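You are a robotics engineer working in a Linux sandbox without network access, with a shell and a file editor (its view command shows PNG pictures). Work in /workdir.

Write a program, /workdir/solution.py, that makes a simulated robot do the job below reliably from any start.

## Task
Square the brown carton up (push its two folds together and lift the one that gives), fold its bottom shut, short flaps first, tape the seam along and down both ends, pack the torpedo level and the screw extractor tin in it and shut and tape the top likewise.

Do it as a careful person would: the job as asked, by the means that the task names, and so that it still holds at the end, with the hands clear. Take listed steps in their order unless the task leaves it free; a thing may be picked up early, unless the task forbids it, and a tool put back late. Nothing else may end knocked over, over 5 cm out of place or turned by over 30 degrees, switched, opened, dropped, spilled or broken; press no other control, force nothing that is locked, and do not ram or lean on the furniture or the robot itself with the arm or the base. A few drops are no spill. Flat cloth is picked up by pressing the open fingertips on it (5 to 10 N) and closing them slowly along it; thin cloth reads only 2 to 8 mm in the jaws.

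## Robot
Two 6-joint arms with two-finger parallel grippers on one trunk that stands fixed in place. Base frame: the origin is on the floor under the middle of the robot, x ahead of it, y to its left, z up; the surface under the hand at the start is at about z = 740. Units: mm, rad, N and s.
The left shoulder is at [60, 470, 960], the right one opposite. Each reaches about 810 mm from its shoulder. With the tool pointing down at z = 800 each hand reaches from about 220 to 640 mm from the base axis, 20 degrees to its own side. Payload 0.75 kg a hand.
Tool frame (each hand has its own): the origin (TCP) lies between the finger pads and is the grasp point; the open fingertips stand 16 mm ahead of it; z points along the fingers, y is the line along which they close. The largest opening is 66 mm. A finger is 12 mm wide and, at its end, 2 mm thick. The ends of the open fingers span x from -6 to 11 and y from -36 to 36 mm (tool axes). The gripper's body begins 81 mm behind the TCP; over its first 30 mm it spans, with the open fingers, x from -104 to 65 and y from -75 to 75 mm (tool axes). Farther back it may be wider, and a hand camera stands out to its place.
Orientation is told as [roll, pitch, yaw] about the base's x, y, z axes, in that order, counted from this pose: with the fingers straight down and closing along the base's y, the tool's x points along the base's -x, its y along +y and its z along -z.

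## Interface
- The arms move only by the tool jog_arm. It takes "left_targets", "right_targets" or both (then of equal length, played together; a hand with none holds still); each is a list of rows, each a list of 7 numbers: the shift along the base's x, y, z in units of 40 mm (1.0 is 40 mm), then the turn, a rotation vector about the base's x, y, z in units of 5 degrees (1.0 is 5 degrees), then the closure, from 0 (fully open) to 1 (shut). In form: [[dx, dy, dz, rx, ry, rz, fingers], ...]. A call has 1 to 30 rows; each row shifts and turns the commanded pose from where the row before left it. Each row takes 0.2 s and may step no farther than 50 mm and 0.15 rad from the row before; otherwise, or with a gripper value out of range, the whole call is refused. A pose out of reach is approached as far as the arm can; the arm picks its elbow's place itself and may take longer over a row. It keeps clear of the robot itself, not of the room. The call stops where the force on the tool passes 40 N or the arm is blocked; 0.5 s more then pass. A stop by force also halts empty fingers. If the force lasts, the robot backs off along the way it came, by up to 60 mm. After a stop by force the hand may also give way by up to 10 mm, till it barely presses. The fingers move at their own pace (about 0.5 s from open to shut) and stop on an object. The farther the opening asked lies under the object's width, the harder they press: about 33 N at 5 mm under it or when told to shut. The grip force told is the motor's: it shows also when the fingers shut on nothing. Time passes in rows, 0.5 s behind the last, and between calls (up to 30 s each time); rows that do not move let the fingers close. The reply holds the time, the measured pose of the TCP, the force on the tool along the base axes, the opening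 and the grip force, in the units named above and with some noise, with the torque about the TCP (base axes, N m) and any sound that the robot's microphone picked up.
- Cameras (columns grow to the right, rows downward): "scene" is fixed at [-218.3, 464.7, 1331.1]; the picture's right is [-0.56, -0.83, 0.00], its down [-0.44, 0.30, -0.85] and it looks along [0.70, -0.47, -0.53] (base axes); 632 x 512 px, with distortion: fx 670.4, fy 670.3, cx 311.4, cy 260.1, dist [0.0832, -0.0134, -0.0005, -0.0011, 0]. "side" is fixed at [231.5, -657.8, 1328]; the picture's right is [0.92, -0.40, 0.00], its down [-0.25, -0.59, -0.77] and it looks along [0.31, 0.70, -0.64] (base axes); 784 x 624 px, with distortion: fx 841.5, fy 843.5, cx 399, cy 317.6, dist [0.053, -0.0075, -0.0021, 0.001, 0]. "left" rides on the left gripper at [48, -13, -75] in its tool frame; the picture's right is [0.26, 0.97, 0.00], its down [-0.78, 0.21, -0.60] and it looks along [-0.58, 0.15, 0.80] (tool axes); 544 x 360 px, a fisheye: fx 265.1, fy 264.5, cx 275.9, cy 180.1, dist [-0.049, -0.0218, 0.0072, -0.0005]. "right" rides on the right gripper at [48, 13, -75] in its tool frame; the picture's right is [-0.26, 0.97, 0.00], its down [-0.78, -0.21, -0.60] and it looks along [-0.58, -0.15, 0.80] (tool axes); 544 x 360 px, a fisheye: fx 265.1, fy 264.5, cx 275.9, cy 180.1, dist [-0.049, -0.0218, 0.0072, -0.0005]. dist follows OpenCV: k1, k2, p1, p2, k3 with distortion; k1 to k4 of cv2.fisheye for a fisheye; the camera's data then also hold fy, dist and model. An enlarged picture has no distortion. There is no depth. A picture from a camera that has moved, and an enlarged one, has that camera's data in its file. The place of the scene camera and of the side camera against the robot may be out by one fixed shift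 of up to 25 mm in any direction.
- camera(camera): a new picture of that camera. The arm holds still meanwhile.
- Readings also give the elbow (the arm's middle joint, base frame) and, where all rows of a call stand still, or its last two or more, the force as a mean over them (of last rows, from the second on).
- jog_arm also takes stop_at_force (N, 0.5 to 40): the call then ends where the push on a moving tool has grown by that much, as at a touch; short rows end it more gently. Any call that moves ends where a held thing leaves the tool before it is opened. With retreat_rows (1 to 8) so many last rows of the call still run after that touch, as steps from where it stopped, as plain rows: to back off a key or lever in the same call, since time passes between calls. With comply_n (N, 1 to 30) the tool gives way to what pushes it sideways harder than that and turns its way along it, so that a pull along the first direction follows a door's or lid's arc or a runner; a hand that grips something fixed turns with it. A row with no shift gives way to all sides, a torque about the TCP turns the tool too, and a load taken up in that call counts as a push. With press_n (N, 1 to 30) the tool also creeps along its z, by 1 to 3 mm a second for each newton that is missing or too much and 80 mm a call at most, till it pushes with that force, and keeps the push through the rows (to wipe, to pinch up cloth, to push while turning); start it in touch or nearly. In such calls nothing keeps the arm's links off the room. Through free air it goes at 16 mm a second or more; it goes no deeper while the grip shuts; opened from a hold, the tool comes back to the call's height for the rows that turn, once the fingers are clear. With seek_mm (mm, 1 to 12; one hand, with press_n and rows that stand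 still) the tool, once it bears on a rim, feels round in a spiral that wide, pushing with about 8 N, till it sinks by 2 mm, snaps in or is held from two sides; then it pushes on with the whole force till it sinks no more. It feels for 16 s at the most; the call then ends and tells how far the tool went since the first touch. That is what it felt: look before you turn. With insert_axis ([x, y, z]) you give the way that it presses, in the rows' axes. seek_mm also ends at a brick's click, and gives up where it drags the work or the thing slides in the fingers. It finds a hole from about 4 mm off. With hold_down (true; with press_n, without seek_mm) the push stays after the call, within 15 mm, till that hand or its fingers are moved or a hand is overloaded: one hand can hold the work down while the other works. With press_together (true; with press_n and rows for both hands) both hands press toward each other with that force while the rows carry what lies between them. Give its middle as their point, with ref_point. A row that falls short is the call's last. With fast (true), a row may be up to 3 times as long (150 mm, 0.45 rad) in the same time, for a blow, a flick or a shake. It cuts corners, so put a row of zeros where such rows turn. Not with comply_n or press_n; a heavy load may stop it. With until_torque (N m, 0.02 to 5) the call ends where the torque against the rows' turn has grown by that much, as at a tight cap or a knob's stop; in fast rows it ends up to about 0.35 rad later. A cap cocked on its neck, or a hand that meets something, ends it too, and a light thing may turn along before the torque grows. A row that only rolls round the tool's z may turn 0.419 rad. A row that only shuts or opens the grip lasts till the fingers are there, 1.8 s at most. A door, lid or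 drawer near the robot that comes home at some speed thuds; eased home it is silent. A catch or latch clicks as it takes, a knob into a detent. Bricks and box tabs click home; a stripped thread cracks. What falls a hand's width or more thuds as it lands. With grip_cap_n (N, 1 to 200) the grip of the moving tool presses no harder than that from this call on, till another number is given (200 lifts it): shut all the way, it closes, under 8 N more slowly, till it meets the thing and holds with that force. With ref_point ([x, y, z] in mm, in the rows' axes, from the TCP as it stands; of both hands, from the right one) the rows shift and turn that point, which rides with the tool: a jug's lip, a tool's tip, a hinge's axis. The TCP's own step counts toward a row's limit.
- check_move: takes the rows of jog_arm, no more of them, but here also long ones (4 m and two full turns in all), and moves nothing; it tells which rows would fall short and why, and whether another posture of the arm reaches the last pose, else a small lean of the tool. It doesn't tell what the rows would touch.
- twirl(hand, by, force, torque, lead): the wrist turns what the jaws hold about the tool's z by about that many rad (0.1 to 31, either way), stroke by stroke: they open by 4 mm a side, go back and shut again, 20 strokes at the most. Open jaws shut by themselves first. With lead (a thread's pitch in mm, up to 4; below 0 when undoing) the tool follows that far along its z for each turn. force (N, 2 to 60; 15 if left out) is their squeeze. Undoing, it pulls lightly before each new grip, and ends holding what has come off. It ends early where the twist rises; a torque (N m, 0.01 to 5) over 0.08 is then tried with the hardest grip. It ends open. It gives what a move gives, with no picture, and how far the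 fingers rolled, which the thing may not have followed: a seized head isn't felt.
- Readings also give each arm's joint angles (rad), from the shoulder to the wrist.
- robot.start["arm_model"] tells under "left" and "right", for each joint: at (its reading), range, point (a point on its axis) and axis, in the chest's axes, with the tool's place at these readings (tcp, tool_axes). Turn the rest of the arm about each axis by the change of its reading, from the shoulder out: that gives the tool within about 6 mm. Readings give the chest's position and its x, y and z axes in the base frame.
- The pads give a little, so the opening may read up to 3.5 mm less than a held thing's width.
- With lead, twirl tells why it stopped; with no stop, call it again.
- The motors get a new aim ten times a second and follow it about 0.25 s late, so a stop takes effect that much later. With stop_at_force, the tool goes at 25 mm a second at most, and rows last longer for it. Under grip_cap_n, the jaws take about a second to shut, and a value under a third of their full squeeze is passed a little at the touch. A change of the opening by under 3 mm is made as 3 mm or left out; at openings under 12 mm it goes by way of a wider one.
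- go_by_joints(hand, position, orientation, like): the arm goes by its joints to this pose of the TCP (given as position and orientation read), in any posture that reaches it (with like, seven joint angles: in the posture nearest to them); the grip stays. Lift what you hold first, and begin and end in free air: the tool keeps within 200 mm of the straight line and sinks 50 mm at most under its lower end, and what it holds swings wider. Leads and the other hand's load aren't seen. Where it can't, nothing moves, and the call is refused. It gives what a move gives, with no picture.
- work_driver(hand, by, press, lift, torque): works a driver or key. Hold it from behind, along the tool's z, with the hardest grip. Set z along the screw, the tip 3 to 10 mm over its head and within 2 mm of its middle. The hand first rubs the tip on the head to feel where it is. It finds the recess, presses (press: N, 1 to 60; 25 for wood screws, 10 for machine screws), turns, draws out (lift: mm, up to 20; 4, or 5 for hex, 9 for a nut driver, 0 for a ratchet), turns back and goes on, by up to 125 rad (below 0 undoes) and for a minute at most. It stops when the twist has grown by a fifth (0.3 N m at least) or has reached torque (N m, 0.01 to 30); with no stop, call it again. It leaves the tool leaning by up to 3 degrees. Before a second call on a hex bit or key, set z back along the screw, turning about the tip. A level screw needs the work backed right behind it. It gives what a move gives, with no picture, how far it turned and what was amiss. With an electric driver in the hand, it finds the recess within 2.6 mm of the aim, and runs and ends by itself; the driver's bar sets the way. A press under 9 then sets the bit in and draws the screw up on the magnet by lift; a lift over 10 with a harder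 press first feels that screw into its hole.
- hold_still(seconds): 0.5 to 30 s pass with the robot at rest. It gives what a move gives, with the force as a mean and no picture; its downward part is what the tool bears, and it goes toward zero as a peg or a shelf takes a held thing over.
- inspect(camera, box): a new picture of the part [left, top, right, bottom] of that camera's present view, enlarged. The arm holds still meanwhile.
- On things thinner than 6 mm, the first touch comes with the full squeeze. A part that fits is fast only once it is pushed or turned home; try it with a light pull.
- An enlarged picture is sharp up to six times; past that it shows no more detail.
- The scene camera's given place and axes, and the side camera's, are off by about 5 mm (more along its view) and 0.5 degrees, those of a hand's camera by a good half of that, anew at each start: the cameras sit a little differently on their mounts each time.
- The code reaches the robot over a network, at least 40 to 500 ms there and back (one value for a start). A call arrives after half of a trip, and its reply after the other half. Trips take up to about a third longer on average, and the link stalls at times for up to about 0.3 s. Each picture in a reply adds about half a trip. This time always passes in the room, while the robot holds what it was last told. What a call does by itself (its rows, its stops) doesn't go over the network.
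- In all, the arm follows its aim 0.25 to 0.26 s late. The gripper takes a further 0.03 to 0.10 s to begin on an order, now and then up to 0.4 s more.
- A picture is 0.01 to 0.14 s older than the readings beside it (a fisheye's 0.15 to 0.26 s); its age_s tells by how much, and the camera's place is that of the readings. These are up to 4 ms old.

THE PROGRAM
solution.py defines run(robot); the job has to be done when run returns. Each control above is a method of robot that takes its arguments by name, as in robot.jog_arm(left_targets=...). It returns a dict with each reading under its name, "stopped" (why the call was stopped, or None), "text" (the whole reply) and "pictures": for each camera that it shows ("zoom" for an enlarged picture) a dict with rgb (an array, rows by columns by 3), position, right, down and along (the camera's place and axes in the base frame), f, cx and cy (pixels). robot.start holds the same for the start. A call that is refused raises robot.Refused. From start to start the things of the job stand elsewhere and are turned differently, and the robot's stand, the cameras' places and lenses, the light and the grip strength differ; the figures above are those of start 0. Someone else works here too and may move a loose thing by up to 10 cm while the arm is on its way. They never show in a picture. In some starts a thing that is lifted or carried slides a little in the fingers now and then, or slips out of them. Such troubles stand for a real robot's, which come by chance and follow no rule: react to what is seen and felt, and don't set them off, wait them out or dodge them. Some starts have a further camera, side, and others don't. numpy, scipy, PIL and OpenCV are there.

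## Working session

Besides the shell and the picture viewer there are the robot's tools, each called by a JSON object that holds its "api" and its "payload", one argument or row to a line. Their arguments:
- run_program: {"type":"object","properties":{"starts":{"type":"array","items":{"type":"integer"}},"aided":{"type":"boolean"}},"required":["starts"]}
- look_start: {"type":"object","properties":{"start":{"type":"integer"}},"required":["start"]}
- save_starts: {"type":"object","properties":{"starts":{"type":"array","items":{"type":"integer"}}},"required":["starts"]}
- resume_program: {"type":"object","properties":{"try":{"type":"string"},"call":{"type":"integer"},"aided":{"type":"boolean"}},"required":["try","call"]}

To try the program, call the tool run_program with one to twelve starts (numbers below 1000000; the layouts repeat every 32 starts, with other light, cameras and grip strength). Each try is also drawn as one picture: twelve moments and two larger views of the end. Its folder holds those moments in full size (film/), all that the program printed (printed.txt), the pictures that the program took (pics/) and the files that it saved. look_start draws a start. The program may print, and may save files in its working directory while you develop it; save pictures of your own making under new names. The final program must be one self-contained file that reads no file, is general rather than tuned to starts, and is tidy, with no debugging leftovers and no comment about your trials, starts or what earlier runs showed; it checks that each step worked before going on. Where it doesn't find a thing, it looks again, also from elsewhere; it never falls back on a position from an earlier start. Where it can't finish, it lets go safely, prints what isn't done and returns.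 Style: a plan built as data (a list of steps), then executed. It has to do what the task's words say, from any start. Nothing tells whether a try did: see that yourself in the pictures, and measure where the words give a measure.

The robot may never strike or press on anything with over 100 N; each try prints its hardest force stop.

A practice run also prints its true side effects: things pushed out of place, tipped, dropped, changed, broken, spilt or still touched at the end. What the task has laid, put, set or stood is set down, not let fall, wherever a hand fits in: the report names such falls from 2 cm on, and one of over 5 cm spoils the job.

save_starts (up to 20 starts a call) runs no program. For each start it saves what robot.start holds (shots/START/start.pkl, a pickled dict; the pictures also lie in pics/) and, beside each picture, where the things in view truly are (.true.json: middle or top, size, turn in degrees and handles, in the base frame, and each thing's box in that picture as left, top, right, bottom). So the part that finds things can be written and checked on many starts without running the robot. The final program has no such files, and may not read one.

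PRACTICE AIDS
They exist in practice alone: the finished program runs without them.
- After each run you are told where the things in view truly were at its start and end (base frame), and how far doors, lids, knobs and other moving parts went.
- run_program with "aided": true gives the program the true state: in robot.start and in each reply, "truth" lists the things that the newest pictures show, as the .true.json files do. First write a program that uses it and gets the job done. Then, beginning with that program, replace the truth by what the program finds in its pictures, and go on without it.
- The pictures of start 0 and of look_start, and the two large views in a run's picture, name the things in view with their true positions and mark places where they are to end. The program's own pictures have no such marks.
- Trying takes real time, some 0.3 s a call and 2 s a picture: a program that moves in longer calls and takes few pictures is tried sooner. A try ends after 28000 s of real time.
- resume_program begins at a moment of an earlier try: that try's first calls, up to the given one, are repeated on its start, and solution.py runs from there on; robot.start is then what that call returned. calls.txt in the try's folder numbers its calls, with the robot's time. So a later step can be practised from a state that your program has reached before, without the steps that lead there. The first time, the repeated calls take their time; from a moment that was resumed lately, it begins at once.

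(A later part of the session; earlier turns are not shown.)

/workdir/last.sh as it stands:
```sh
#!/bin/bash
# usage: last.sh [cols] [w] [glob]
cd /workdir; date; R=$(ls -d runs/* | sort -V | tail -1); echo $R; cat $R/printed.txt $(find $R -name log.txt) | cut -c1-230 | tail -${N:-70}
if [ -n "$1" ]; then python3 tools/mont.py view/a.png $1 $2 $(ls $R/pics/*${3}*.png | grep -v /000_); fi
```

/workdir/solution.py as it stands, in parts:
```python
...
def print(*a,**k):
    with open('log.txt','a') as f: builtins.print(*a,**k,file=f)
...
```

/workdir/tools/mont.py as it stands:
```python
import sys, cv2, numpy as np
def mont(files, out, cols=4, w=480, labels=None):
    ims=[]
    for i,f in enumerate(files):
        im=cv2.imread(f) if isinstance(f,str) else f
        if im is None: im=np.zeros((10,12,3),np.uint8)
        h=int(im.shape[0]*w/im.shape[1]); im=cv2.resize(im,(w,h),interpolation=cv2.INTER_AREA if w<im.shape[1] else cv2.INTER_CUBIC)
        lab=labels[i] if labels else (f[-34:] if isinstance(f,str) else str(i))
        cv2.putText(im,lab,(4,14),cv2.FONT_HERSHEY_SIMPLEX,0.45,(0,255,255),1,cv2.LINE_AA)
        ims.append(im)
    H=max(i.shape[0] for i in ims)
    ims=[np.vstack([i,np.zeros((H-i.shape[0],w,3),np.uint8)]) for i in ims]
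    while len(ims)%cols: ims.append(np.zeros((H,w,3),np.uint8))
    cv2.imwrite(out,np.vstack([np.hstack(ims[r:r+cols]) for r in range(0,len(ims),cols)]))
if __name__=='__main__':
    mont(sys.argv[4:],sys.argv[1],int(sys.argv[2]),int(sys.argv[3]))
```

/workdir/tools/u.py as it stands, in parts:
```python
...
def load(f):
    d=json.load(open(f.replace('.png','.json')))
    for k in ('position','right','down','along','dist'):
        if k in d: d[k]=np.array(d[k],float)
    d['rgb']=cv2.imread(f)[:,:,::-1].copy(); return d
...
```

```bash
cd /workdir; ./last.sh
```

```text
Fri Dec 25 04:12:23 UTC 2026
runs/022_start25
{'stopped': None, 'text': '', 'time_s': 30.4, 'right_position': [509.7, -450.1, 999.7], 'right_orientation': [-0.042, 1.019, -1.616], 'right_force': [-16.1, 5.5, -5.4], 'right_moment': [-0.26, -0.01, -0.11], 'right_width': 21.6, '
 t=33/3 | l (350 300 1049) e (0 0 0) (0 0 0) F (4 -3 0) w 66.0 | r (514 -217 1114) e (9 2 -23) (-2 2 0) F (1 1 -10) w 21.6 
-36 125 (380, -120) 926 right hand would fall short: row 3, 4, 5, 6, 7, 8 (row 3: joint 6 at its end (1 is at the shoulder); short by 105.0 mm and 0.244 rad; another posture of the arm reaches the last pose)
-36 125 (380, -120) 841 right hand would fall short: row 3, 4, 5, 6, 7, 8 (row 3: joint 6 at its end (1 is at the shoulder); short by 107.0 mm and 0.262 rad; another posture of the arm reaches the last pose)
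-36 125 (430, -120) 926 right hand would fall short: row 3, 4, 5, 6, 7, 8 (row 3: joint 6 at its end (1 is at the shoulder); short by 83.0 mm and 0.209 rad; another posture of the arm reaches the last pose)
-36 125 (430, -120) 841 right hand would fall short: row 3, 4, 5, 6, 7, 8 (row 3: joint 6 at its end (1 is at the shoulder); short by 89.0 mm and 0.227 rad; another posture of the arm reaches the last pose)
-36 125 (430, -30) 926 right hand would fall short: row 3, 4, 5, 6, 7, 8 (row 3: joint 6 at its end (1 is at the shoulder); short by 141.0 mm and 0.332 rad; no clear posture reaches the last pose from here; it does with the
-36 125 (430, -30) 841 right hand would fall short: row 3, 4, 5, 6, 7, 8 (row 3: joint 6 at its end (1 is at the shoulder); short by 138.0 mm and 0.332 rad; another posture of the arm reaches the last pose)
-36 140 (380, -120) 926 right hand would fall short: row 3, 4, 5, 6, 7, 8 (row 3: joint 6 at its end (1 is at the shoulder); short by 11.0 mm and 0.035 rad; another posture of the arm reaches the last pose)
-36 140 (380, -120) 841 right hand would fall short: row 3, 4, 5, 6, 7, 8 (row 3: joint 6 at its end (1 is at the shoulder); short by 26.0 mm and 0.07 rad; another posture of the arm reaches the last pose)
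-36 140 (430, -120) 926 right hand would fall short: row 4, 5, 6, 7, 8 (row 4: joint 6 at its end (1 is at the shoulder); short by 182.0 mm and 0.401 rad; another posture of the arm reaches the last pose)
-36 140 (430, -120) 841 right hand would fall short: row 3, 4, 5, 6, 7, 8 (row 3: joint 6 at its end (1 is at the shoulder); short by 6.0 mm and 0.017 rad; another posture of the arm reaches the last pose)
-36 140 (430, -30) 926 right hand would fall short: row 3, 4, 5, 6, 7, 8 (row 3: joint 6 at its end (1 is at the shoulder); short by 23.0 mm and 0.052 rad; another posture of the arm reaches the last pose)
-36 140 (430, -30) 841 right hand would fall short: row 3, 4, 5, 6, 7, 8 (row 3: joint 6 at its end (1 is at the shoulder); short by 41.0 mm and 0.105 rad; another posture of the arm reaches the last pose)
-36 155 (380, -120) 926 right hand would fall short: row 4, 5, 6, 7, 8 (row 4: joint 6 at its end (1 is at the shoulder); short by 121.0 mm and 0.279 rad; another posture of the arm reaches the last pose)
-36 155 (380, -120) 841 right hand would fall short: row 4, 5, 6, 7, 8 (row 4: joint 6 at its end (1 is at the shoulder); short by 150.0 mm and 0.332 rad; another posture of the arm reaches the last pose)
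-36 155 (430, -120) 926 right hand would fall short: row 4, 5, 6, 7, 8 (row 4: joint 6 at its end (1 is at the shoulder); short by 93.0 mm and 0.192 rad; another posture of the arm reaches the last pose)
-36 155 (430, -120) 841 right hand would fall short: row 4, 5, 6, 7, 8 (row 4: joint 6 at its end (1 is at the shoulder); short by 126.0 mm and 0.279 rad; another posture of the arm reaches the last pose)
-36 155 (430, -30) 926 right hand would fall short: row 4, 5, 6, 7, 8 (row 4: joint 6 at its end (1 is at the shoulder); short by 117.0 mm and 0.262 rad; another posture of the arm reaches the last pose)
-36 155 (430, -30) 841 right hand would fall short: row 4, 5, 6, 7, 8 (row 4: joint 6 at its end (1 is at the shoulder); short by 150.0 mm and 0.332 rad; another posture of the arm reaches the last pose)
-36 170 (380, -120) 926 right hand would fall short: row 4, 5, 6, 7, 8 (row 4: joint 6 at its end (1 is at the shoulder); short by 39.0 mm and 0.087 rad; another posture of the arm reaches the last pose)
-36 170 (380, -120) 841 every row is in reach
-36 170 (430, -120) 926 right hand would fall short: row 4, 5, 6, 7 (row 4: joint 6 at its end (1 is at the shoulder); short by 13.0 mm and 0.035 rad; another posture of the arm reaches the last pose)
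-36 170 (430, -120) 841 right hand would fall short: row 4, 5, 6, 7, 8 (row 4: the arm can't take that pose from this posture; short by 59.0 mm and 0.122 rad; another posture of the arm reaches the last pose)
-36 170 (430, -30) 926 right hand would fall short: row 2, 4, 5, 6, 7, 8 (row 2: the arm is stretched; short by 70.0 mm and 0.0 rad; another posture of the arm reaches the last pose)
-36 170 (430, -30) 841 right hand would fall short: row 4, 5, 6, 7, 8 (row 4: the arm can't take that pose from this posture; short by 84.0 mm and 0.175 rad; another posture of the arm reaches the last pose)
-10 125 (380, -120) 926 right hand would fall short: row 3, 4, 5, 6, 7, 8 (row 3: joint 4 at its end (1 is at the shoulder); short by 94.0 mm and 0.244 rad; another posture of the arm reaches the last pose)
-10 125 (380, -120) 841 right hand would fall short: row 3, 4, 5, 6, 7, 8 (row 3: joint 4 at its end (1 is at the shoulder); short by 100.0 mm and 0.244 rad; another posture of the arm reaches the last pose)
-10 125 (430, -120) 926 right hand would fall short: row 3, 4, 5, 6, 7, 8 (row 3: joint 4 at its end (1 is at the shoulder); short by 72.0 mm and 0.175 rad; another posture of the arm reaches the last pose)
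-10 125 (430, -120) 841 right hand would fall short: row 3, 4, 5, 6, 7, 8 (row 3: joint 4 at its end (1 is at the shoulder); short by 78.0 mm and 0.192 rad; another posture of the arm reaches the last pose)
-10 125 (430, -30) 926 right hand would fall short: row 3, 4, 5, 6, 7, 8 (row 3: joint 4 at its end (1 is at the shoulder); short by 132.0 mm and 0.314 rad; another posture of the arm reaches the last pose)
-10 125 (430, -30) 841 right hand would fall short: row 3, 4, 5, 6, 7, 8 (row 3: joint 4 at its end (1 is at the shoulder); short by 140.0 mm and 0.332 rad; another posture of the arm reaches the last pose)
-10 140 (380, -120) 926 right hand would fall short: row 4, 5, 6, 7, 8 (row 4: joint 4 at its end (1 is at the shoulder); short by 188.0 mm and 0.419 rad; another posture of the arm reaches the last pose)
-10 140 (380, -120) 841 right hand would fall short: row 4, 5, 6, 7, 8 (row 4: joint 4 at its end (1 is at the shoulder); short by 194.0 mm and 0.436 rad; another posture of the arm reaches the last pose)
-10 140 (430, -120) 926 right hand would fall short: row 4, 5, 6, 7, 8 (row 4: joint 4 at its end (1 is at the shoulder); short by 158.0 mm and 0.349 rad; another posture of the arm reaches the last pose)
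-10 140 (430, -120) 841 right hand would fall short: row 4, 5, 6, 7, 8 (row 4: joint 4 at its end (1 is at the shoulder); short by 163.0 mm and 0.367 rad; another posture of the arm reaches the last pose)
-10 140 (430, -30) 926 right hand would fall short: row 3, 4, 5, 6, 7, 8 (row 3: joint 4 at its end (1 is at the shoulder); short by 10.0 mm and 0.017 rad; another posture of the arm reaches the last pose)
-10 140 (430, -30) 841 right hand would fall short: row 3, 4, 5, 6, 7, 8 (row 3: joint 4 at its end (1 is at the shoulder); short by 14.0 mm and 0.035 rad; another posture of the arm reaches the last pose)
-10 155 (380, -120) 926 right hand would fall short: row 4, 5, 6, 7, 8 (row 4: joint 4 at its end (1 is at the shoulder); short by 76.0 mm and 0.157 rad; another posture of the arm reaches the last pose)
-10 155 (380, -120) 841 right hand would fall short: row 4, 5, 6, 7, 8 (row 4: joint 4 at its end (1 is at the shoulder); short by 84.0 mm and 0.175 rad; another posture of the arm reaches the last pose)
-10 155 (430, -120) 926 right hand would fall short: row 4, 5, 6, 7, 8 (row 4: joint 4 at its end (1 is at the shoulder); short by 39.0 mm and 0.087 rad; another posture of the arm reaches the last pose)
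-10 155 (430, -120) 841 right hand would fall short: row 4, 5, 6, 7, 8 (row 4: joint 4 at its end (1 is at the shoulder); short by 46.0 mm and 0.105 rad; another posture of the arm reaches the last pose)
-10 155 (430, -30) 926 right hand would fall short: row 4, 5, 6, 7, 8 (row 4: joint 4 at its end (1 is at the shoulder); short by 82.0 mm and 0.175 rad; another posture of the arm reaches the last pose)
-10 155 (430, -30) 841 right hand would fall short: row 4, 5, 6, 7, 8 (row 4: joint 4 at its end (1 is at the shoulder); short by 88.0 mm and 0.192 rad; another posture of the arm reaches the last pose)
-10 170 (380, -120) 926 right hand would fall short: row 5, 6, 7 (row 5: joint 4 at its end (1 is at the shoulder); short by 86.0 mm and 0.192 rad; another posture of the arm reaches the last pose)
-10 170 (380, -120) 841 right hand would fall short: row 5, 6, 7 (row 5: joint 4 at its end (1 is at the shoulder); short by 90.0 mm and 0.192 rad; another posture of the arm reaches the last pose)
-10 170 (430, -120) 926 right hand would fall short: row 5, 6, 7 (row 5: joint 4 at its end (1 is at the shoulder); short by 40.0 mm and 0.087 rad; another posture of the arm reaches the last pose)
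-10 170 (430, -120) 841 right hand would fall short: row 5, 6, 7 (row 5: joint 4 at its end (1 is at the shoulder); short by 45.0 mm and 0.105 rad; another posture of the arm reaches the last pose)
-10 170 (430, -30) 926 right hand would fall short: row 5, 6, 7 (row 5: joint 4 at its end (1 is at the shoulder); short by 68.0 mm and 0.157 rad; another posture of the arm reaches the last pose)
-10 170 (430, -30) 841 right hand would fall short: row 5, 6, 7 (row 5: joint 4 at its end (1 is at the shoulder); short by 74.0 mm and 0.157 rad; another posture of the arm reaches the last pose)
```

```bash
cd /workdir; ls; ls dev tools; cat dev/base.py; cat dev/mot.py; cat mk.sh last.sh
```

```text
__pycache__
dev
last.sh
mk.sh
pics
runs
shots
solution.py
start0
tools
view
dev:
base.py
e1.py
e2.py
e3.py
e4.py
e5.py
e6.py
mot.py

tools:
lay.py
mont.py
u.py
import numpy as np, cv2, json, time, pickle
from scipy.spatial.transform import Rotation as Rot
np.set_printoptions(precision=2, suppress=True, linewidth=200)
DOWN = np.diag([-1.0, 1.0, -1.0])
SH = {'left': np.array([60., 470., 960.]), 'right': np.array([60., -470., 960.])}
def V(*a): return np.array(a, float)
def unit(v): v=np.asarray(v,float); return v/np.linalg.norm(v)
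def rv(v): return Rot.from_rotvec(v).as_matrix()
def lg(R): return Rot.from_matrix(R).as_rotvec()
def Rx(d): return rv([np.radians(d),0,0])
def Ry(d): return rv([0,np.radians(d),0])
def Rz(d): return rv([0,0,np.radians(d)])
def ori2R(o): return Rot.from_euler('xyz', o).as_matrix() @ DOWN
def R2ori(R): return Rot.from_matrix(R @ DOWN).as_euler('xyz')
def frame(z, y=None, x=None):
    z=unit(z)
    if y is not None:
        y=np.asarray(y,float); y=unit(y-z*(y@z)); x=np.cross(y,z)
    else:
        x=np.asarray(x,float); x=unit(x-z*(x@z)); y=np.cross(z,x)
    return np.column_stack([x,y,z])
L1=np.hypot(300,60); OFF=np.arctan2(60,300); L2=300.; L3=199.7
TOOL0=np.array([[0,0,1.],[0,1,0],[-1,0,0]])   # tool axes with the arm stretched ahead
LIM=np.array([[-3.054,3.054],[-1.815,1.2217],[0.035,3.106],[-3.054,3.054],[-1.8326,2.199],[-3.054,3.054]])
def ik(hand,p,R,flip=False):
    w=p-R[:,2]*L3-SH[hand]
    a=np.arctan2(w[1],w[0]); r=np.hypot(w[0],w[1]); d=np.hypot(r,w[2])
    if d>=L1+L2: return None
    s=np.pi/2-np.arctan2(w[2],r)-np.arccos((L1*L1+d*d-L2*L2)/(2*L1*d))
    e=np.pi-np.arccos((L1*L1+L2*L2-d*d)/(2*L1*L2))
    pitch=s+e-np.pi/2
    F=rv([0,0,a])@rv([0,pitch,0])
    M=F.T@R@TOOL0.T
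    q=Rot.from_matrix(M).as_euler('XYX')
    if flip: q=np.array([(q[0]+2*np.pi)%(2*np.pi)-np.pi,-q[1],(q[2]+2*np.pi)%(2*np.pi)-np.pi])
    sg=1 if hand=='right' else -1
    return np.array([a*sg,s-OFF,e+OFF,q[0]*sg,q[1],q[2]*sg])
def fk(hand,q):
    sg=1 if hand=='right' else -1
    A=rv([0,0,q[0]*sg]); el=SH[hand]+A@rv([0,q[1]+OFF,0])@V(0,0,L1)
    F=A@rv([0,q[1]+q[2]-np.pi/2,0]); w=el+F@V(L2,0,0)
    R=F@rv([q[3]*sg,0,0])@rv([0,q[4],0])@rv([q[5]*sg,0,0])@TOOL0
    return w+R[:,2]*L3,R,el,w
def project(pic,P):
    P=np.atleast_2d(P)-pic['position']
    X=P@pic['right'];Y=P@pic['down'];Z=P@pic['along']
    d=pic.get('dist'); fy=pic.get('fy',pic['f'])
    if pic.get('model')=='fisheye':
        r=np.hypot(X,Y)+1e-9; t=np.arctan2(r,Z); t2=t*t
        td=t*(1+t2*(d[0]+t2*(d[1]+t2*(d[2]+t2*d[3])))); x=X/r*td; y=Y/r*td
    else:
        x=X/Z;y=Y/Z
        if d is not None:
            r2=x*x+y*y;k=1+r2*(d[0]+r2*(d[1]+r2*d[4]))
            x,y=x*k+2*d[2]*x*y+d[3]*(r2+2*x*x),y*k+d[2]*(r2+2*y*y)+2*d[3]*x*y
    return np.column_stack([pic['f']*x+pic['cx'],fy*y+pic['cy']])
def rays(pic,uv):
    uv=np.atleast_2d(np.asarray(uv,float)); fy=pic.get('fy',pic['f']); d=pic.get('dist')
    x=(uv[:,0]-pic['cx'])/pic['f'];y=(uv[:,1]-pic['cy'])/fy
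    if pic.get('model')=='fisheye':
        td=np.hypot(x,y)+1e-9;t=td.copy()
        for _ in range(12):
            t2=t*t;t=td/(1+t2*(d[0]+t2*(d[1]+t2*(d[2]+t2*d[3]))))
        v=np.column_stack([x/td*np.sin(t),y/td*np.sin(t),np.cos(t)])
    else:
        if d is not None:
            x0,y0=x.copy(),y.copy()
            for _ in range(12):
                r2=x*x+y*y;k=1+r2*(d[0]+r2*(d[1]+r2*d[4]))
                x,y=(x0-2*d[2]*x*y-d[3]*(r2+2*x*x))/k,(y0-d[2]*(r2+2*y*y)-2*d[3]*x*y)/k
        v=np.column_stack([x,y,np.ones_like(x)]);v/=np.linalg.norm(v,axis=1)[:,None]
    return v@np.array([pic['right'],pic['down'],pic['along']])
def onplane(pic,uv,z):
    v=rays(pic,uv);return pic['position']+v*((z-pic['position'][2])/v[:,2])[:,None]
def margin(hand,p,R):
    q=ik(hand,p,R)
    if q is None: return -9
    return np.minimum(q-LIM[:,0],LIM[:,1]-q).min()
import builtins
def print(*a,**k):
    with open('log.txt','a') as f: builtins.print(*a,**k,file=f)
class Bot:
    def __init__(s,robot):
        s.r=robot; s.last=robot.start
        s.p={h:s.pos(h) for h in SH}; s.R={h:s.rot(h) for h in SH}
        s.g={h:0.0 if s.last[h+'_width']>60 else 1.0 for h in SH}
        s.t0=time.time()
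    def pos(s,h): return np.array(s.last[h+'_position'],float)
    def rot(s,h): return ori2R(s.last[h+'_orientation'])
    def force(s,h): return np.array(s.last[h+'_force'],float)
    def q(s,h): return np.array(s.last[h+'_joint angles'])[[0,1,3,4,5,6]]
    def go(s,left=None,right=None,step=30.,ang=0.12,hold=0,**kw):
        """left/right: list of (p,R,g) waypoints, equal length"""
        W={h:w for h,w in (('left',left),('right',right)) if w is not None}
        n=len(next(iter(W.values()))); rows={h:[] for h in W}
        for i in range(n):
            m=1; seg={}
            for h,w in W.items():
                p,R,g=w[i]
                p=s.p[h] if p is None else np.asarray(p,float); R=s.R[h] if R is None else R; g=s.g[h] if g is None else g
                dp=p-s.p[h]; dr=lg(R@s.R[h].T)
                m=max(m,int(np.ceil(np.linalg.norm(dp)/step-1e-6)),int(np.ceil(np.linalg.norm(dr)/ang-1e-6)))
                seg[h]=(dp,dr,g); s.p[h]=p; s.R[h]=R; s.g[h]=g
            for h,(dp,dr,g) in seg.items():
                rows[h]+=[[*map(float,dp/m/40),*map(float,np.degrees(dr)/m/5),float(g)]]*m
        for h in W: rows[h]+=[[0,0,0,0,0,0,float(s.g[h])]]*hold
        N=len(next(iter(rows.values())))
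        for a in range(0,N,30):
            s.last=s.r.jog_arm(**{h+'_targets':r[a:a+30] for h,r in rows.items()},**kw)
            ex=[l for l in s.last['text'].split('\n') if not l.startswith(('time_s','left_','right_','chest','left joints','right joints','stops so far'))]
            if ex: print('   TEXT',ex)
            if s.last['stopped']:
                print('STOPPED',s.last['stopped'])
                for h in W: s.p[h]=s.pos(h); s.R[h]=s.rot(h)
                break
        return s.last
    def to(s,h,p=None,R=None,g=None,**kw): return s.go(**{h:[(p,R,g)]},**kw)
    def show(s,tag='',*hs):
        print(tag,'t=%.0f/%.0f'%(s.last['time_s'],time.time()-s.t0),end=' ')
        for h in (hs or SH): print('|',h[0],I(s.pos(h)),'e',I(s.pos(h)-s.p[h]),I(np.degrees(lg(s.rot(h)@s.R[h].T))),'F',I(s.force(h)),'w',s.last[h+'_width'],end=' ')
        print()
    def cam(s,c):
        r=s.r.camera(camera=c); s.last={**s.last,**r}; return r['pictures'][c]
    def zoom(s,c,box):
        r=s.r.inspect(camera=c,box=[int(b) for b in box]); s.last={**s.last,**r}; return r['pictures']['zoom']
    def truth(s): return {t['name'].replace('brown carton ',''):t for t in s.last.get('truth',[])}
    def st(s):
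        T=s.truth(); c=T.get('brown carton')
        o='   carton %s yaw %s tilt %s'%(c['centre'],c['yaw'],c['tilt']) if c else '   '
        w=T.get('left wall') or T.get('right wall')
        o+=' wall %s'%(w and w['now'])
        for e in ('bottom','top'): o+=' %s LRFB '%e+' '.join('%d'%T[f'{n} {e} flap']['now'] if f'{n} {e} flap' in T else '?' for n in ('left','right','front','back'))
        print(o)
    def jgo(s,h,p,R,n=12,**kw):
        q0=ik(h,s.p[h],s.R[h]); q1=ik(h,p,R)
        return s.go(**{h:[(*fk(h,q0+(q1-q0)*t)[:2],None) for t in np.linspace(0,1,n+1)[1:]]},**kw)
    def gs(s):
        g=s.truth().get('red tape gun'); print('   gun',g and {k:v for k,v in g.items() if k not in('name','size')})
def I(v): return '('+' '.join('%d'%round(x) for x in v)+')'
def sync(b,*hs):
    for h in (hs or SH):
        p=b.pos(h); R=b.rot(h)
        b.last=b.r.go_by_joints(hand=h,position=[float(x) for x in p],orientation=[float(x) for x in R2ori(R)])
        b.p[h]=p; b.R[h]=R
def cframe(b):
    c=b.truth()['brown carton']; return V(c['centre'][0],c['centre'][1],740),Rz(c['yaw']+90)
def turn(b,C0,F0,C1,F1,lift,delta=28,phi=45,sq=13,look=None):
    """C0 grip centre, F0 yaw frame; rotates by +90 deg about F0 y"""
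    def pose(h,C,F,a,gap):
        s=1 if h=='left' else -1
        M=F@Ry(a); d=M@V(np.sin(np.radians(phi)),0,-np.cos(np.radians(phi))); n=s*M[:,1]
        z=-n*np.cos(np.radians(delta))+d*np.sin(np.radians(delta))
        R=frame(z,x=d)
        return (C+n*(123.5+gap)-16*z,R,0)
    def both(L,**kw): b.go(**{h:[pose(h,*l) for l in L] for h in SH},**kw)
    for h in SH: b.jgo(h,*pose(h,C0+V(0,0,130),F0,0,60)[:2]); 
    both([(C0,F0,0,30)]); b.show('beside'); look and look()
    both([(C0,F0,0,-sq)],step=8); b.show('squeeze'); look and look()
    up0=V(C0[0],C0[1],lift); up1=V(C1[0],C1[1],lift)
    both([(up0,F0,0,-sq)],step=15); b.show('up'); look and look()
    both([(up0+(up1-up0)*t,rv(lg(F1@F0.T)*t)@F0,90*t,-sq) for t in np.linspace(0,1,16)[1:]]); b.show('turned'); look and look()
    both([(C1,F1,90,-sq)],step=8); b.show('down'); look and look()
    both([(C1,F1,90,30)],step=8); both([(C1+V(0,0,150),F1,90,80)]); look and look()
def uframe(b):
    T=b.truth(); l=V(*T['left wall']['centre']); r=V(*T['right wall']['centre']); d=l-r
    return V(*((l+r)/2)[:2],740),Rz(np.degrees(np.arctan2(-d[0],d[1])))
def shorts(b,O,F,zh,look,amax=145,r=48):
    def pose(h,a,r=r,up=0):
        s=1 if h=='left' else -1
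        R=F@Rx(-s*np.interp(a,[0,130],[38,22]))@Rz(-s*90)@DOWN; t=np.radians(a)
        p=O+F@V(0,s*(120-r*np.sin(t)+9*np.cos(t)),zh+r*np.cos(t)+9*np.sin(t)+up)
        return (p-16*R[:,2],R,0)
    def both(L,**kw): b.go(**{h:[pose(h,*l) for l in L] for h in SH},**kw)
    for h in SH: b.jgo(h,*pose(h,-35,r,60)[:2])
    both([(-25,)]); b.show('beside'); look()
    both([(a,) for a in range(-10,91,10)],step=10); b.show(90); look()
    both([(a,) for a in range(100,amax+1,5)],step=10,hold=2); b.show(amax); look()
    both([(110,),(90,),(90,r,100)],step=15); b.show('out'); look()
def longs(b,O,F,zh,look,r=68):
    def pose(h,a,r=r,up=0):
        s=1 if h=='left' else -1
        R=F@Ry(-s*np.interp(a,[0,60],[15,0]))@Rx(-s*40)@Rz(-s*90)@DOWN; t=np.radians(a)
        p=O+F@V(-s*(85-r*np.sin(t)+7*np.cos(t)),s*45,zh+r*np.cos(t)+7*np.sin(t)+up)
        return (p-16*R[:,2],R,1)
    def both(L,**kw): b.go(**{h:[pose(h,*l) for l in L] for h in SH},**kw)
    both([(0,r,60),(-25,r,50),(-20,)]); b.show('beside'); look()
    for a0,a1 in ((-10,20),(25,45),(50,70),(75,95)):
        both([(a,) for a in range(a0,a1+1,5)],step=10); b.show(a1); look()
#!/bin/bash
cd /workdir; cat dev/base.py dev/mot.py $(for f in "$@"; do echo dev/$f.py; done) > solution.py; python3 -m py_compile solution.py; date
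#!/bin/bash
# usage: last.sh [cols] [w] [glob]
cd /workdir; date; R=$(ls -d runs/* | sort -V | tail -1); echo $R; cat $R/printed.txt $(find $R -name log.txt) | cut -c1-230 | tail -${N:-70}
if [ -n "$1" ]; then python3 tools/mont.py view/a.png $1 $2 $(ls $R/pics/*${3}*.png | grep -v /000_); fi
```

```bash
cd /workdir; cat dev/e5.py; echo ------; cat dev/e6.py; echo -----; ls tries 2>/dev/null || ls -d */; cat /tmp/t.py
```

```text
def run(robot):
    b=Bot(robot)
    O,F=V(356,-142,740),Rz(-1)
    W=lambda x,y,z:O+F@V(x,y,z)
    RL=F@Rx(-47)@DOWN; RR=F@Rx(12)@Rz(90)@DOWN
    tl=lambda p:(p-16*RL[:,2],RL,1)
    tr=lambda p:(p-16*RR[:,2],RR,0)
    b.go(left=[tl(W(0,132,120))],right=[tr(W(0,-310,120))])
    b.go(left=[tl(W(0,132,-3))],right=[tr(W(0,-310,2))],step=15); b.show()
    b.go(left=[tl(W(0,122,-3))],right=[tr(W(0,-280,2))],step=5); b.show()
    for i in range(8):
        lag=(b.p['right']-b.pos('right'))@F[:,1]
        if lag>12: break
        b.to('right',b.p['right']+F[:,1]*max(3,13-lag),step=4); b.show()
    b.cam('side'); b.st()
    yC=(b.pos('right')+16*RR[:,2]-O)@F[:,1]; print('yC',yC)
    O=O+F@V(0,yC+290,0)
    def arc(a,r=158): t=np.radians(a); return W(0,-120-r*np.cos(t),2+r*np.sin(t))
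    b.go(right=[tr(arc(a)) for a in range(0,41,5)],step=10); b.show(); b.cam('side'); b.st()
    b.go(right=[tr(arc(a)) for a in range(45,81,5)],step=10); b.show(); b.cam('side'); b.st()
    b.go(right=[tr(arc(a,158)) for a in range(85,96,5)],step=10); b.show(); b.cam('side'); b.st()
    b.to('left',b.p['left']+V(0,15,15),step=8); b.cam('side'); b.st()
    b.to('left',b.p['left']+V(0,100,100)); b.to('left',b.p['left']+V(-50,150,150)); b.cam('side'); b.st()
    for amax in (120,):
        b.go(right=[tr(arc(a,158)) for a in range(100,amax+1,5)],step=10); b.show(amax,'right'); b.cam('side'); b.st()
------
def run(robot):
    b=Bot(robot); b.g['right']=1
    print({k:(v if k not in('pictures','arm_model','truth','text') else '') for k,v in robot.start.items() if 'right' in k or not k.startswith('left')})
    def gun(p,psi,lean,gam,gu=-187):
        t=V(np.cos(np.radians(psi)),np.sin(np.radians(psi)),0); L=np.radians(lean)
        u=-(t*np.sin(L)+V(0,0,np.cos(L))); v=-t*np.cos(L)+V(0,0,np.sin(L)); G=np.column_stack([u,v,np.cross(u,v)])
        return p+G@V(gu,32,4),G@Ry(gam)@DOWN
    b.to('right',*gun(V(480,-200,950),150,0,-36)); b.show()
    def path(c,psi,zt):
        t=V(np.cos(np.radians(psi)),np.sin(np.radians(psi)),0); C=V(*c,0)
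        return [(C+t*s+V(0,0,zt+z),l) for s,z,l in ((-136,-60,0),(-136,12,0),(-60,12,20),(60,12,45),(136,12,60),(136,-60,60),(150,-60,30),(170,-20,20))]
    for gam in (-36,-10):
      for psi in (125,140,155,170):
        for c in ((380,-120),(430,-120),(430,-30)):
          for zt in (926,841):
            p0,R0=b.p['right'],b.R['right']; rows=[]
            for p,l in path(c,psi,zt):
                P,R=gun(p,psi,l,gam); rows.append([*((P-p0)/40),*(np.degrees(lg(R@R0.T))/5),1.]); p0,R0=P,R
            r=robot.check_move(right_targets=[[float(x) for x in q] for q in rows])
            print(gam,psi,c,zt,r['text'][:200].replace('\n',' '))
-----
__pycache__/
dev/
pics/
runs/
shots/
start0/
tools/
view/
exec(open('/workdir/dev/base.py').read())
def gun(p,psi,lean,gam,gu=-187):
    t=V(np.cos(np.radians(psi)),np.sin(np.radians(psi)),0); L=np.radians(lean)
    u=-(t*np.sin(L)+V(0,0,np.cos(L))); v=-t*np.cos(L)+V(0,0,np.sin(L)); G=np.column_stack([u,v,np.cross(u,v)])
    return p+G@V(gu,32,4),G@Ry(gam)@DOWN
def path(c,psi,zt):
    t=V(np.cos(np.radians(psi)),np.sin(np.radians(psi)),0); C=V(*c,0)
    return [(C+t*s+V(0,0,zt+z),l) for s,z,l in ((-160,-60,0),(-136,-60,0),(-136,12,0),(-60,12,20),(60,12,45),(136,12,60),(136,-60,60),(150,-60,30),(170,-20,20))]
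def ev(c,psi,gam,flip):
    m=9; dmax=0; xmin=999
    for zt in (926,841):
        for p,l in path(c,psi,zt):
            P,R=gun(p,psi,l,gam)
            if flip: R=R@Rz(180)
            q=ik('right',P,R)
            if q is None: return None
            w=P-R[:,2]*L3; dmax=max(dmax,np.linalg.norm(w-SH['right'])); xmin=min(xmin,w[0],P[0])
            m=min(m,np.minimum(q-LIM[:,0],LIM[:,1]-q).min())
    return m,dmax,xmin
for gam in (-36,-15,0,20):
  for psi in (90,120,150,180,210,240):
    o=[]
    for cx in (330,380,430,480):
      ok=[cy for cy in range(-350,101,50) if any((r:=ev((cx,cy),psi,gam,f)) and r[0]>0.1 and r[1]<585 for f in (0,1))]
      if ok: o.append(f'{cx}:{ok[0]}..{ok[-1]}')
    print(gam,psi,o)
```

View /workdir/start0/pics/000_side.png

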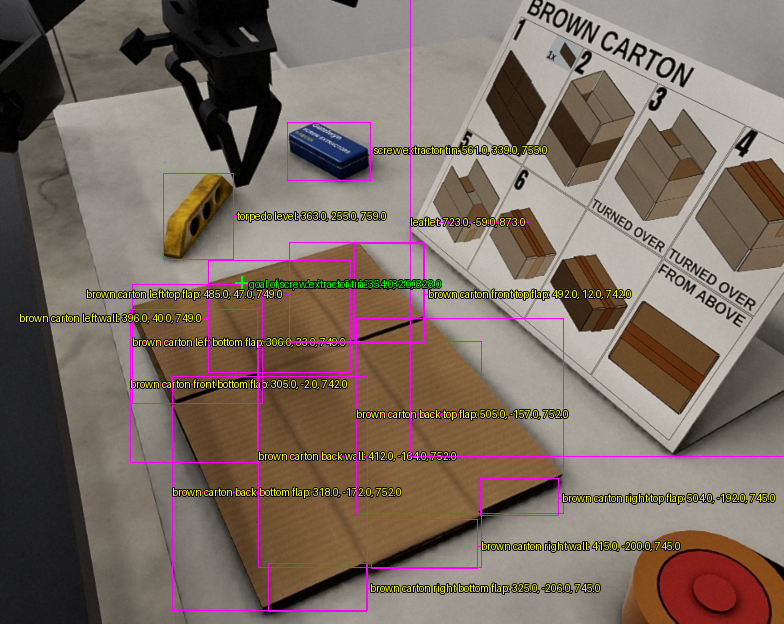

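```bash
cd /workdir; ls runs; ls runs/019_start19 runs/019_start19/pics | head -60; sed -n '/^def run/,$p' runs/019_start19/solution.py; cat shots/19/pics/000_side.true.json | python3 -c "
import json,sys
d=json.load(sys.stdin)
for t in (d if isinstance(d,list) else d['things']): print(t)"; cat tools/mont.py tools/u.py
```

```text
003_start28
004_start1
005_start11
006_start25
007_start25
008_start25
009_start25
010_start11
011_start11
012_start11
013_start11
014_start19
015_start19
016_start19
017_start19
018_start19
019_start19
020_start19
021_start19
022_start25
runs/019_start19:
calls.txt
film
film.png
log.txt
pics
printed.txt
solution.py

runs/019_start19/pics:
038_side.json
038_side.png
039_side.json
039_side.png
046_side.json
046_side.png
048_side.json
048_side.png
050_side.json
050_side.png
053_side.json
053_side.png
055_side.json
055_side.png
057_side.json
057_side.png
059_side.json
059_side.png
062_side.json
062_side.png
064_side.json
064_side.png
067_side.json
067_side.png
069_side.json
069_side.png
072_side.json
072_side.png
075_side.json
075_side.png
def run(robot):
    b=Bot(robot); b.cam('side')
    O,F=cframe(b)
    b.g['left']=0
    b.to('right',b.p['right']+V(0,-80,80))
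    def look(): b.cam('side'); b.st()
    def pose(h,C,F,a,gap):
        s=1 if h=='left' else -1
        M=F@Ry(a); n=s*M[:,1]
        return (C+n*(123.5+gap+16),frame(-n,x=-M[:,0]),0)
    def both(L,**kw): b.go(**{h:[pose(h,*l) for l in L] for h in SH},**kw)
    C0=O+F@V(0,-12,115)
    for h in SH: b.jgo(h,*pose(h,C0+V(0,0,130),F,0,50)[:2]); 
    both([(C0,F,0,25)]); b.show('beside'); look()
    for gap in (0,-5,-10,-15):
        both([(C0,F,0,gap)],step=5); b.show(gap); look()
    for dz in (15,30,50,100):
        both([(C0+V(0,0,dz),F,0,gap)],step=8); b.show(dz); look()
    robot.hold_still(seconds=5); look()
    up0=C0+V(0,0,100); up1=V(420+27,-130,930); F1=np.eye(3)
    both([(up0+(up1-up0)*t,rv(lg(F1@F.T)*t)@F,90*t,gap) for t in np.linspace(0,1,16)[1:]]); b.show('turned'); look()
    C1=V(447,-130,872)
    both([(C1,F1,90,gap)],step=8); b.show('down'); look()
    both([(C1,F1,90,30)],step=8); both([(C1+V(0,0,150),F1,90,80)]); look()
{'name': 'brown carton', 'centre': [356.0, -142.0, 742.0], 'size': [240.0, 101.0, 4.0], 'yaw': -91.0, 'tilt': 0, 'foot_top_z': [740.0, 743.0]}
{'name': 'torpedo level', 'centre': [343.0, 150.0, 759.0], 'size': [159.0, 22.0, 37.0], 'yaw': -143.0, 'tilt': 0, 'foot_top_z': [740.0, 777.0], 'box': [294, 239, 366, 297]}
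{'name': 'brown carton inside', 'top': [311.0, -141.0, 828.0], 'size': [228.0, 158.0], 'yaw': -91.0}
{'name': 'screw extractor tin', 'centre': [520.0, 143.0, 755.0], 'size': [110.0, 52.0, 30.0], 'yaw': -100.0, 'tilt': 0, 'foot_top_z': [740.0, 770.0], 'box': [414, 227, 459, 275]}
{'name': 'brown carton left wall', 'centre': [357.0, -106.0, 749.0], 'moves': 'turns', 'axis': [-1.0, 0.02, 0.0], 'pivot': [355.0, -191.0, 750.0], 'now': 2.0, 'shut_open': [90.0, 0.0], 'box': [340, 321, 449, 407]}
{'name': 'brown carton left bottom flap', 'centre': [267.0, -105.0, 749.0], 'handles': [[231.0, -132.0, 750.0]], 'moves': 'turns', 'axis': [-0.02, -1.0, 0.03], 'pivot': [310.0, -106.0, 749.0], 'now': 0.0, 'shut_open': [90.0, 0.0], 'box': [281, 334, 375, 423]}
{'name': 'brown carton front bottom flap', 'centre': [262.0, -140.0, 742.0], 'handles': [[228.0, -100.0, 742.0]], 'moves': 'turns', 'axis': [0.02, 1.0, 0.0], 'pivot': [305.0, -141.0, 742.0], 'now': 0.0, 'shut_open': [90.0, 0.0], 'box': [278, 348, 371, 472]}
{'name': 'brown carton left top flap', 'centre': [447.0, -108.0, 749.0], 'handles': [[481.0, -109.0, 749.0]], 'moves': 'turns', 'axis': [0.02, 1.0, -0.03], 'pivot': [403.0, -107.0, 749.0], 'now': 0.0, 'shut_open': [90.0, 0.0], 'box': [405, 311, 510, 390]}
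{'name': 'brown carton front top flap', 'centre': [450.0, -143.0, 742.0], 'handles': [[485.0, -144.0, 742.0]], 'moves': 'turns', 'axis': [-0.02, -1.0, 0.0], 'pivot': [407.0, -142.0, 742.0], 'now': 0.0, 'shut_open': [90.0, 0.0], 'box': [452, 313, 510, 392]}
{'name': 'brown carton back wall', 'centre': [353.0, -311.0, 752.0], 'moves': 'turns', 'axis': [-1.0, 0.02, 0.0], 'pivot': [351.0, -431.0, 750.0], 'now': 178.0, 'shut_open': [90.0, 0.0], 'box': [372, 390, 546, 576]}
{'name': 'brown carton back bottom flap', 'centre': [259.0, -310.0, 752.0], 'handles': [[224.0, -348.0, 752.0]], 'moves': 'turns', 'axis': [-0.02, -1.0, 0.0], 'pivot': [302.0, -311.0, 752.0], 'now': 0.0, 'shut_open': [90.0, 0.0], 'box': [303, 410, 446, 599]}
{'name': 'brown carton back top flap', 'centre': [447.0, -313.0, 752.0], 'handles': [[482.0, -314.0, 752.0]], 'moves': 'turns', 'axis': [0.02, 1.0, 0.0], 'pivot': [404.0, -312.0, 752.0], 'now': 0.0, 'shut_open': [90.0, 0.0], 'box': [453, 378, 620, 543]}
{'name': 'brown carton right wall', 'centre': [352.0, -347.0, 745.0], 'moves': 'turns', 'axis': [-1.0, 0.02, 0.0], 'pivot': [354.0, -262.0, 743.0], 'now': 2.0, 'shut_open': [90.0, 0.0], 'box': [450, 547, 542, 577]}
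{'name': 'brown carton right bottom flap', 'centre': [263.0, -345.0, 745.0], 'handles': [[228.0, -317.0, 744.0]], 'moves': 'turns', 'axis': [0.02, 1.0, -0.03], 'pivot': [306.0, -346.0, 745.0], 'now': -0.0, 'shut_open': [90.0, 0.0], 'box': [361, 572, 447, 600]}
{'name': 'brown carton right top flap', 'centre': [442.0, -348.0, 745.0], 'handles': [[477.0, -349.0, 745.0]], 'moves': 'turns', 'axis': [-0.02, -1.0, 0.03], 'pivot': [399.0, -347.0, 745.0], 'now': -0.0, 'shut_open': [90.0, 0.0], 'box': [545, 522, 616, 546]}
import sys, cv2, numpy as np
def mont(files, out, cols=4, w=480, labels=None):
    ims=[]
    for i,f in enumerate(files):
        im=cv2.imread(f) if isinstance(f,str) else f
        if im is None: im=np.zeros((10,12,3),np.uint8)
        h=int(im.shape[0]*w/im.shape[1]); im=cv2.resize(im,(w,h),interpolation=cv2.INTER_AREA if w<im.shape[1] else cv2.INTER_CUBIC)
        lab=labels[i] if labels else (f[-34:] if isinstance(f,str) else str(i))
        cv2.putText(im,lab,(4,14),cv2.FONT_HERSHEY_SIMPLEX,0.45,(0,255,255),1,cv2.LINE_AA)
        ims.append(im)
    H=max(i.shape[0] for i in ims)
    ims=[np.vstack([i,np.zeros((H-i.shape[0],w,3),np.uint8)]) for i in ims]
    while len(ims)%cols: ims.append(np.zeros((H,w,3),np.uint8))
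    cv2.imwrite(out,np.vstack([np.hstack(ims[r:r+cols]) for r in range(0,len(ims),cols)]))
if __name__=='__main__':
    mont(sys.argv[4:],sys.argv[1],int(sys.argv[2]),int(sys.argv[3]))
exec(open('/workdir/dev/base.py').read())
import glob,os,sys
sys.path.insert(0,'/workdir/tools')
from mont import mont
def load(f):
    d=json.load(open(f.replace('.png','.json')))
    for k in ('position','right','down','along','dist'):
        if k in d: d[k]=np.array(d[k],float)
    d['rgb']=cv2.imread(f)[:,:,::-1].copy(); return d
def rectify(pic,O,U,Vv,ur,vr,s=3,grid=10):
    u=np.arange(ur[0],ur[1],1/s); v=np.arange(vr[1],vr[0],-1/s)
    uu,vv=np.meshgrid(u,v); P=O+uu.reshape(-1,1)*U+vv.reshape(-1,1)*Vv
    m=project(pic,P).reshape(*uu.shape,2).astype(np.float32)
    im=cv2.remap(pic['rgb'][:,:,::-1].copy(),m[...,0],m[...,1],cv2.INTER_CUBIC)
    if grid:
        o=im.copy()
        for a in range(int(np.ceil(ur[0]/grid)*grid),int(ur[1]),grid):
            x=int((a-ur[0])*s); cv2.line(o,(x,0),(x,im.shape[0]),(255,255,0) if a%50 else (255,0,0),1)
            if a%50==0: cv2.putText(im,str(a),(x+2,im.shape[0]-4),0,0.45,(0,0,0),1);cv2.putText(o,str(a),(x+2,im.shape[0]-4),0,0.45,(0,0,0),1)
        for a in range(int(np.ceil(vr[0]/grid)*grid),int(vr[1]),grid):
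            y=int((vr[1]-a)*s); cv2.line(o,(0,y),(im.shape[1],y),(255,255,0) if a%50 else (255,0,0),1)
            if a%50==0: cv2.putText(im,str(a),(2,y-2),0,0.45,(0,0,0),1);cv2.putText(o,str(a),(2,y-2),0,0.45,(0,0,0),1)
        im=cv2.addWeighted(im,0.75,o,0.25,0)
    return im
def lastrun(): return sorted(glob.glob('/workdir/runs/*'),key=lambda f:int(os.path.basename(f).split('_')[0]))[-1]
```

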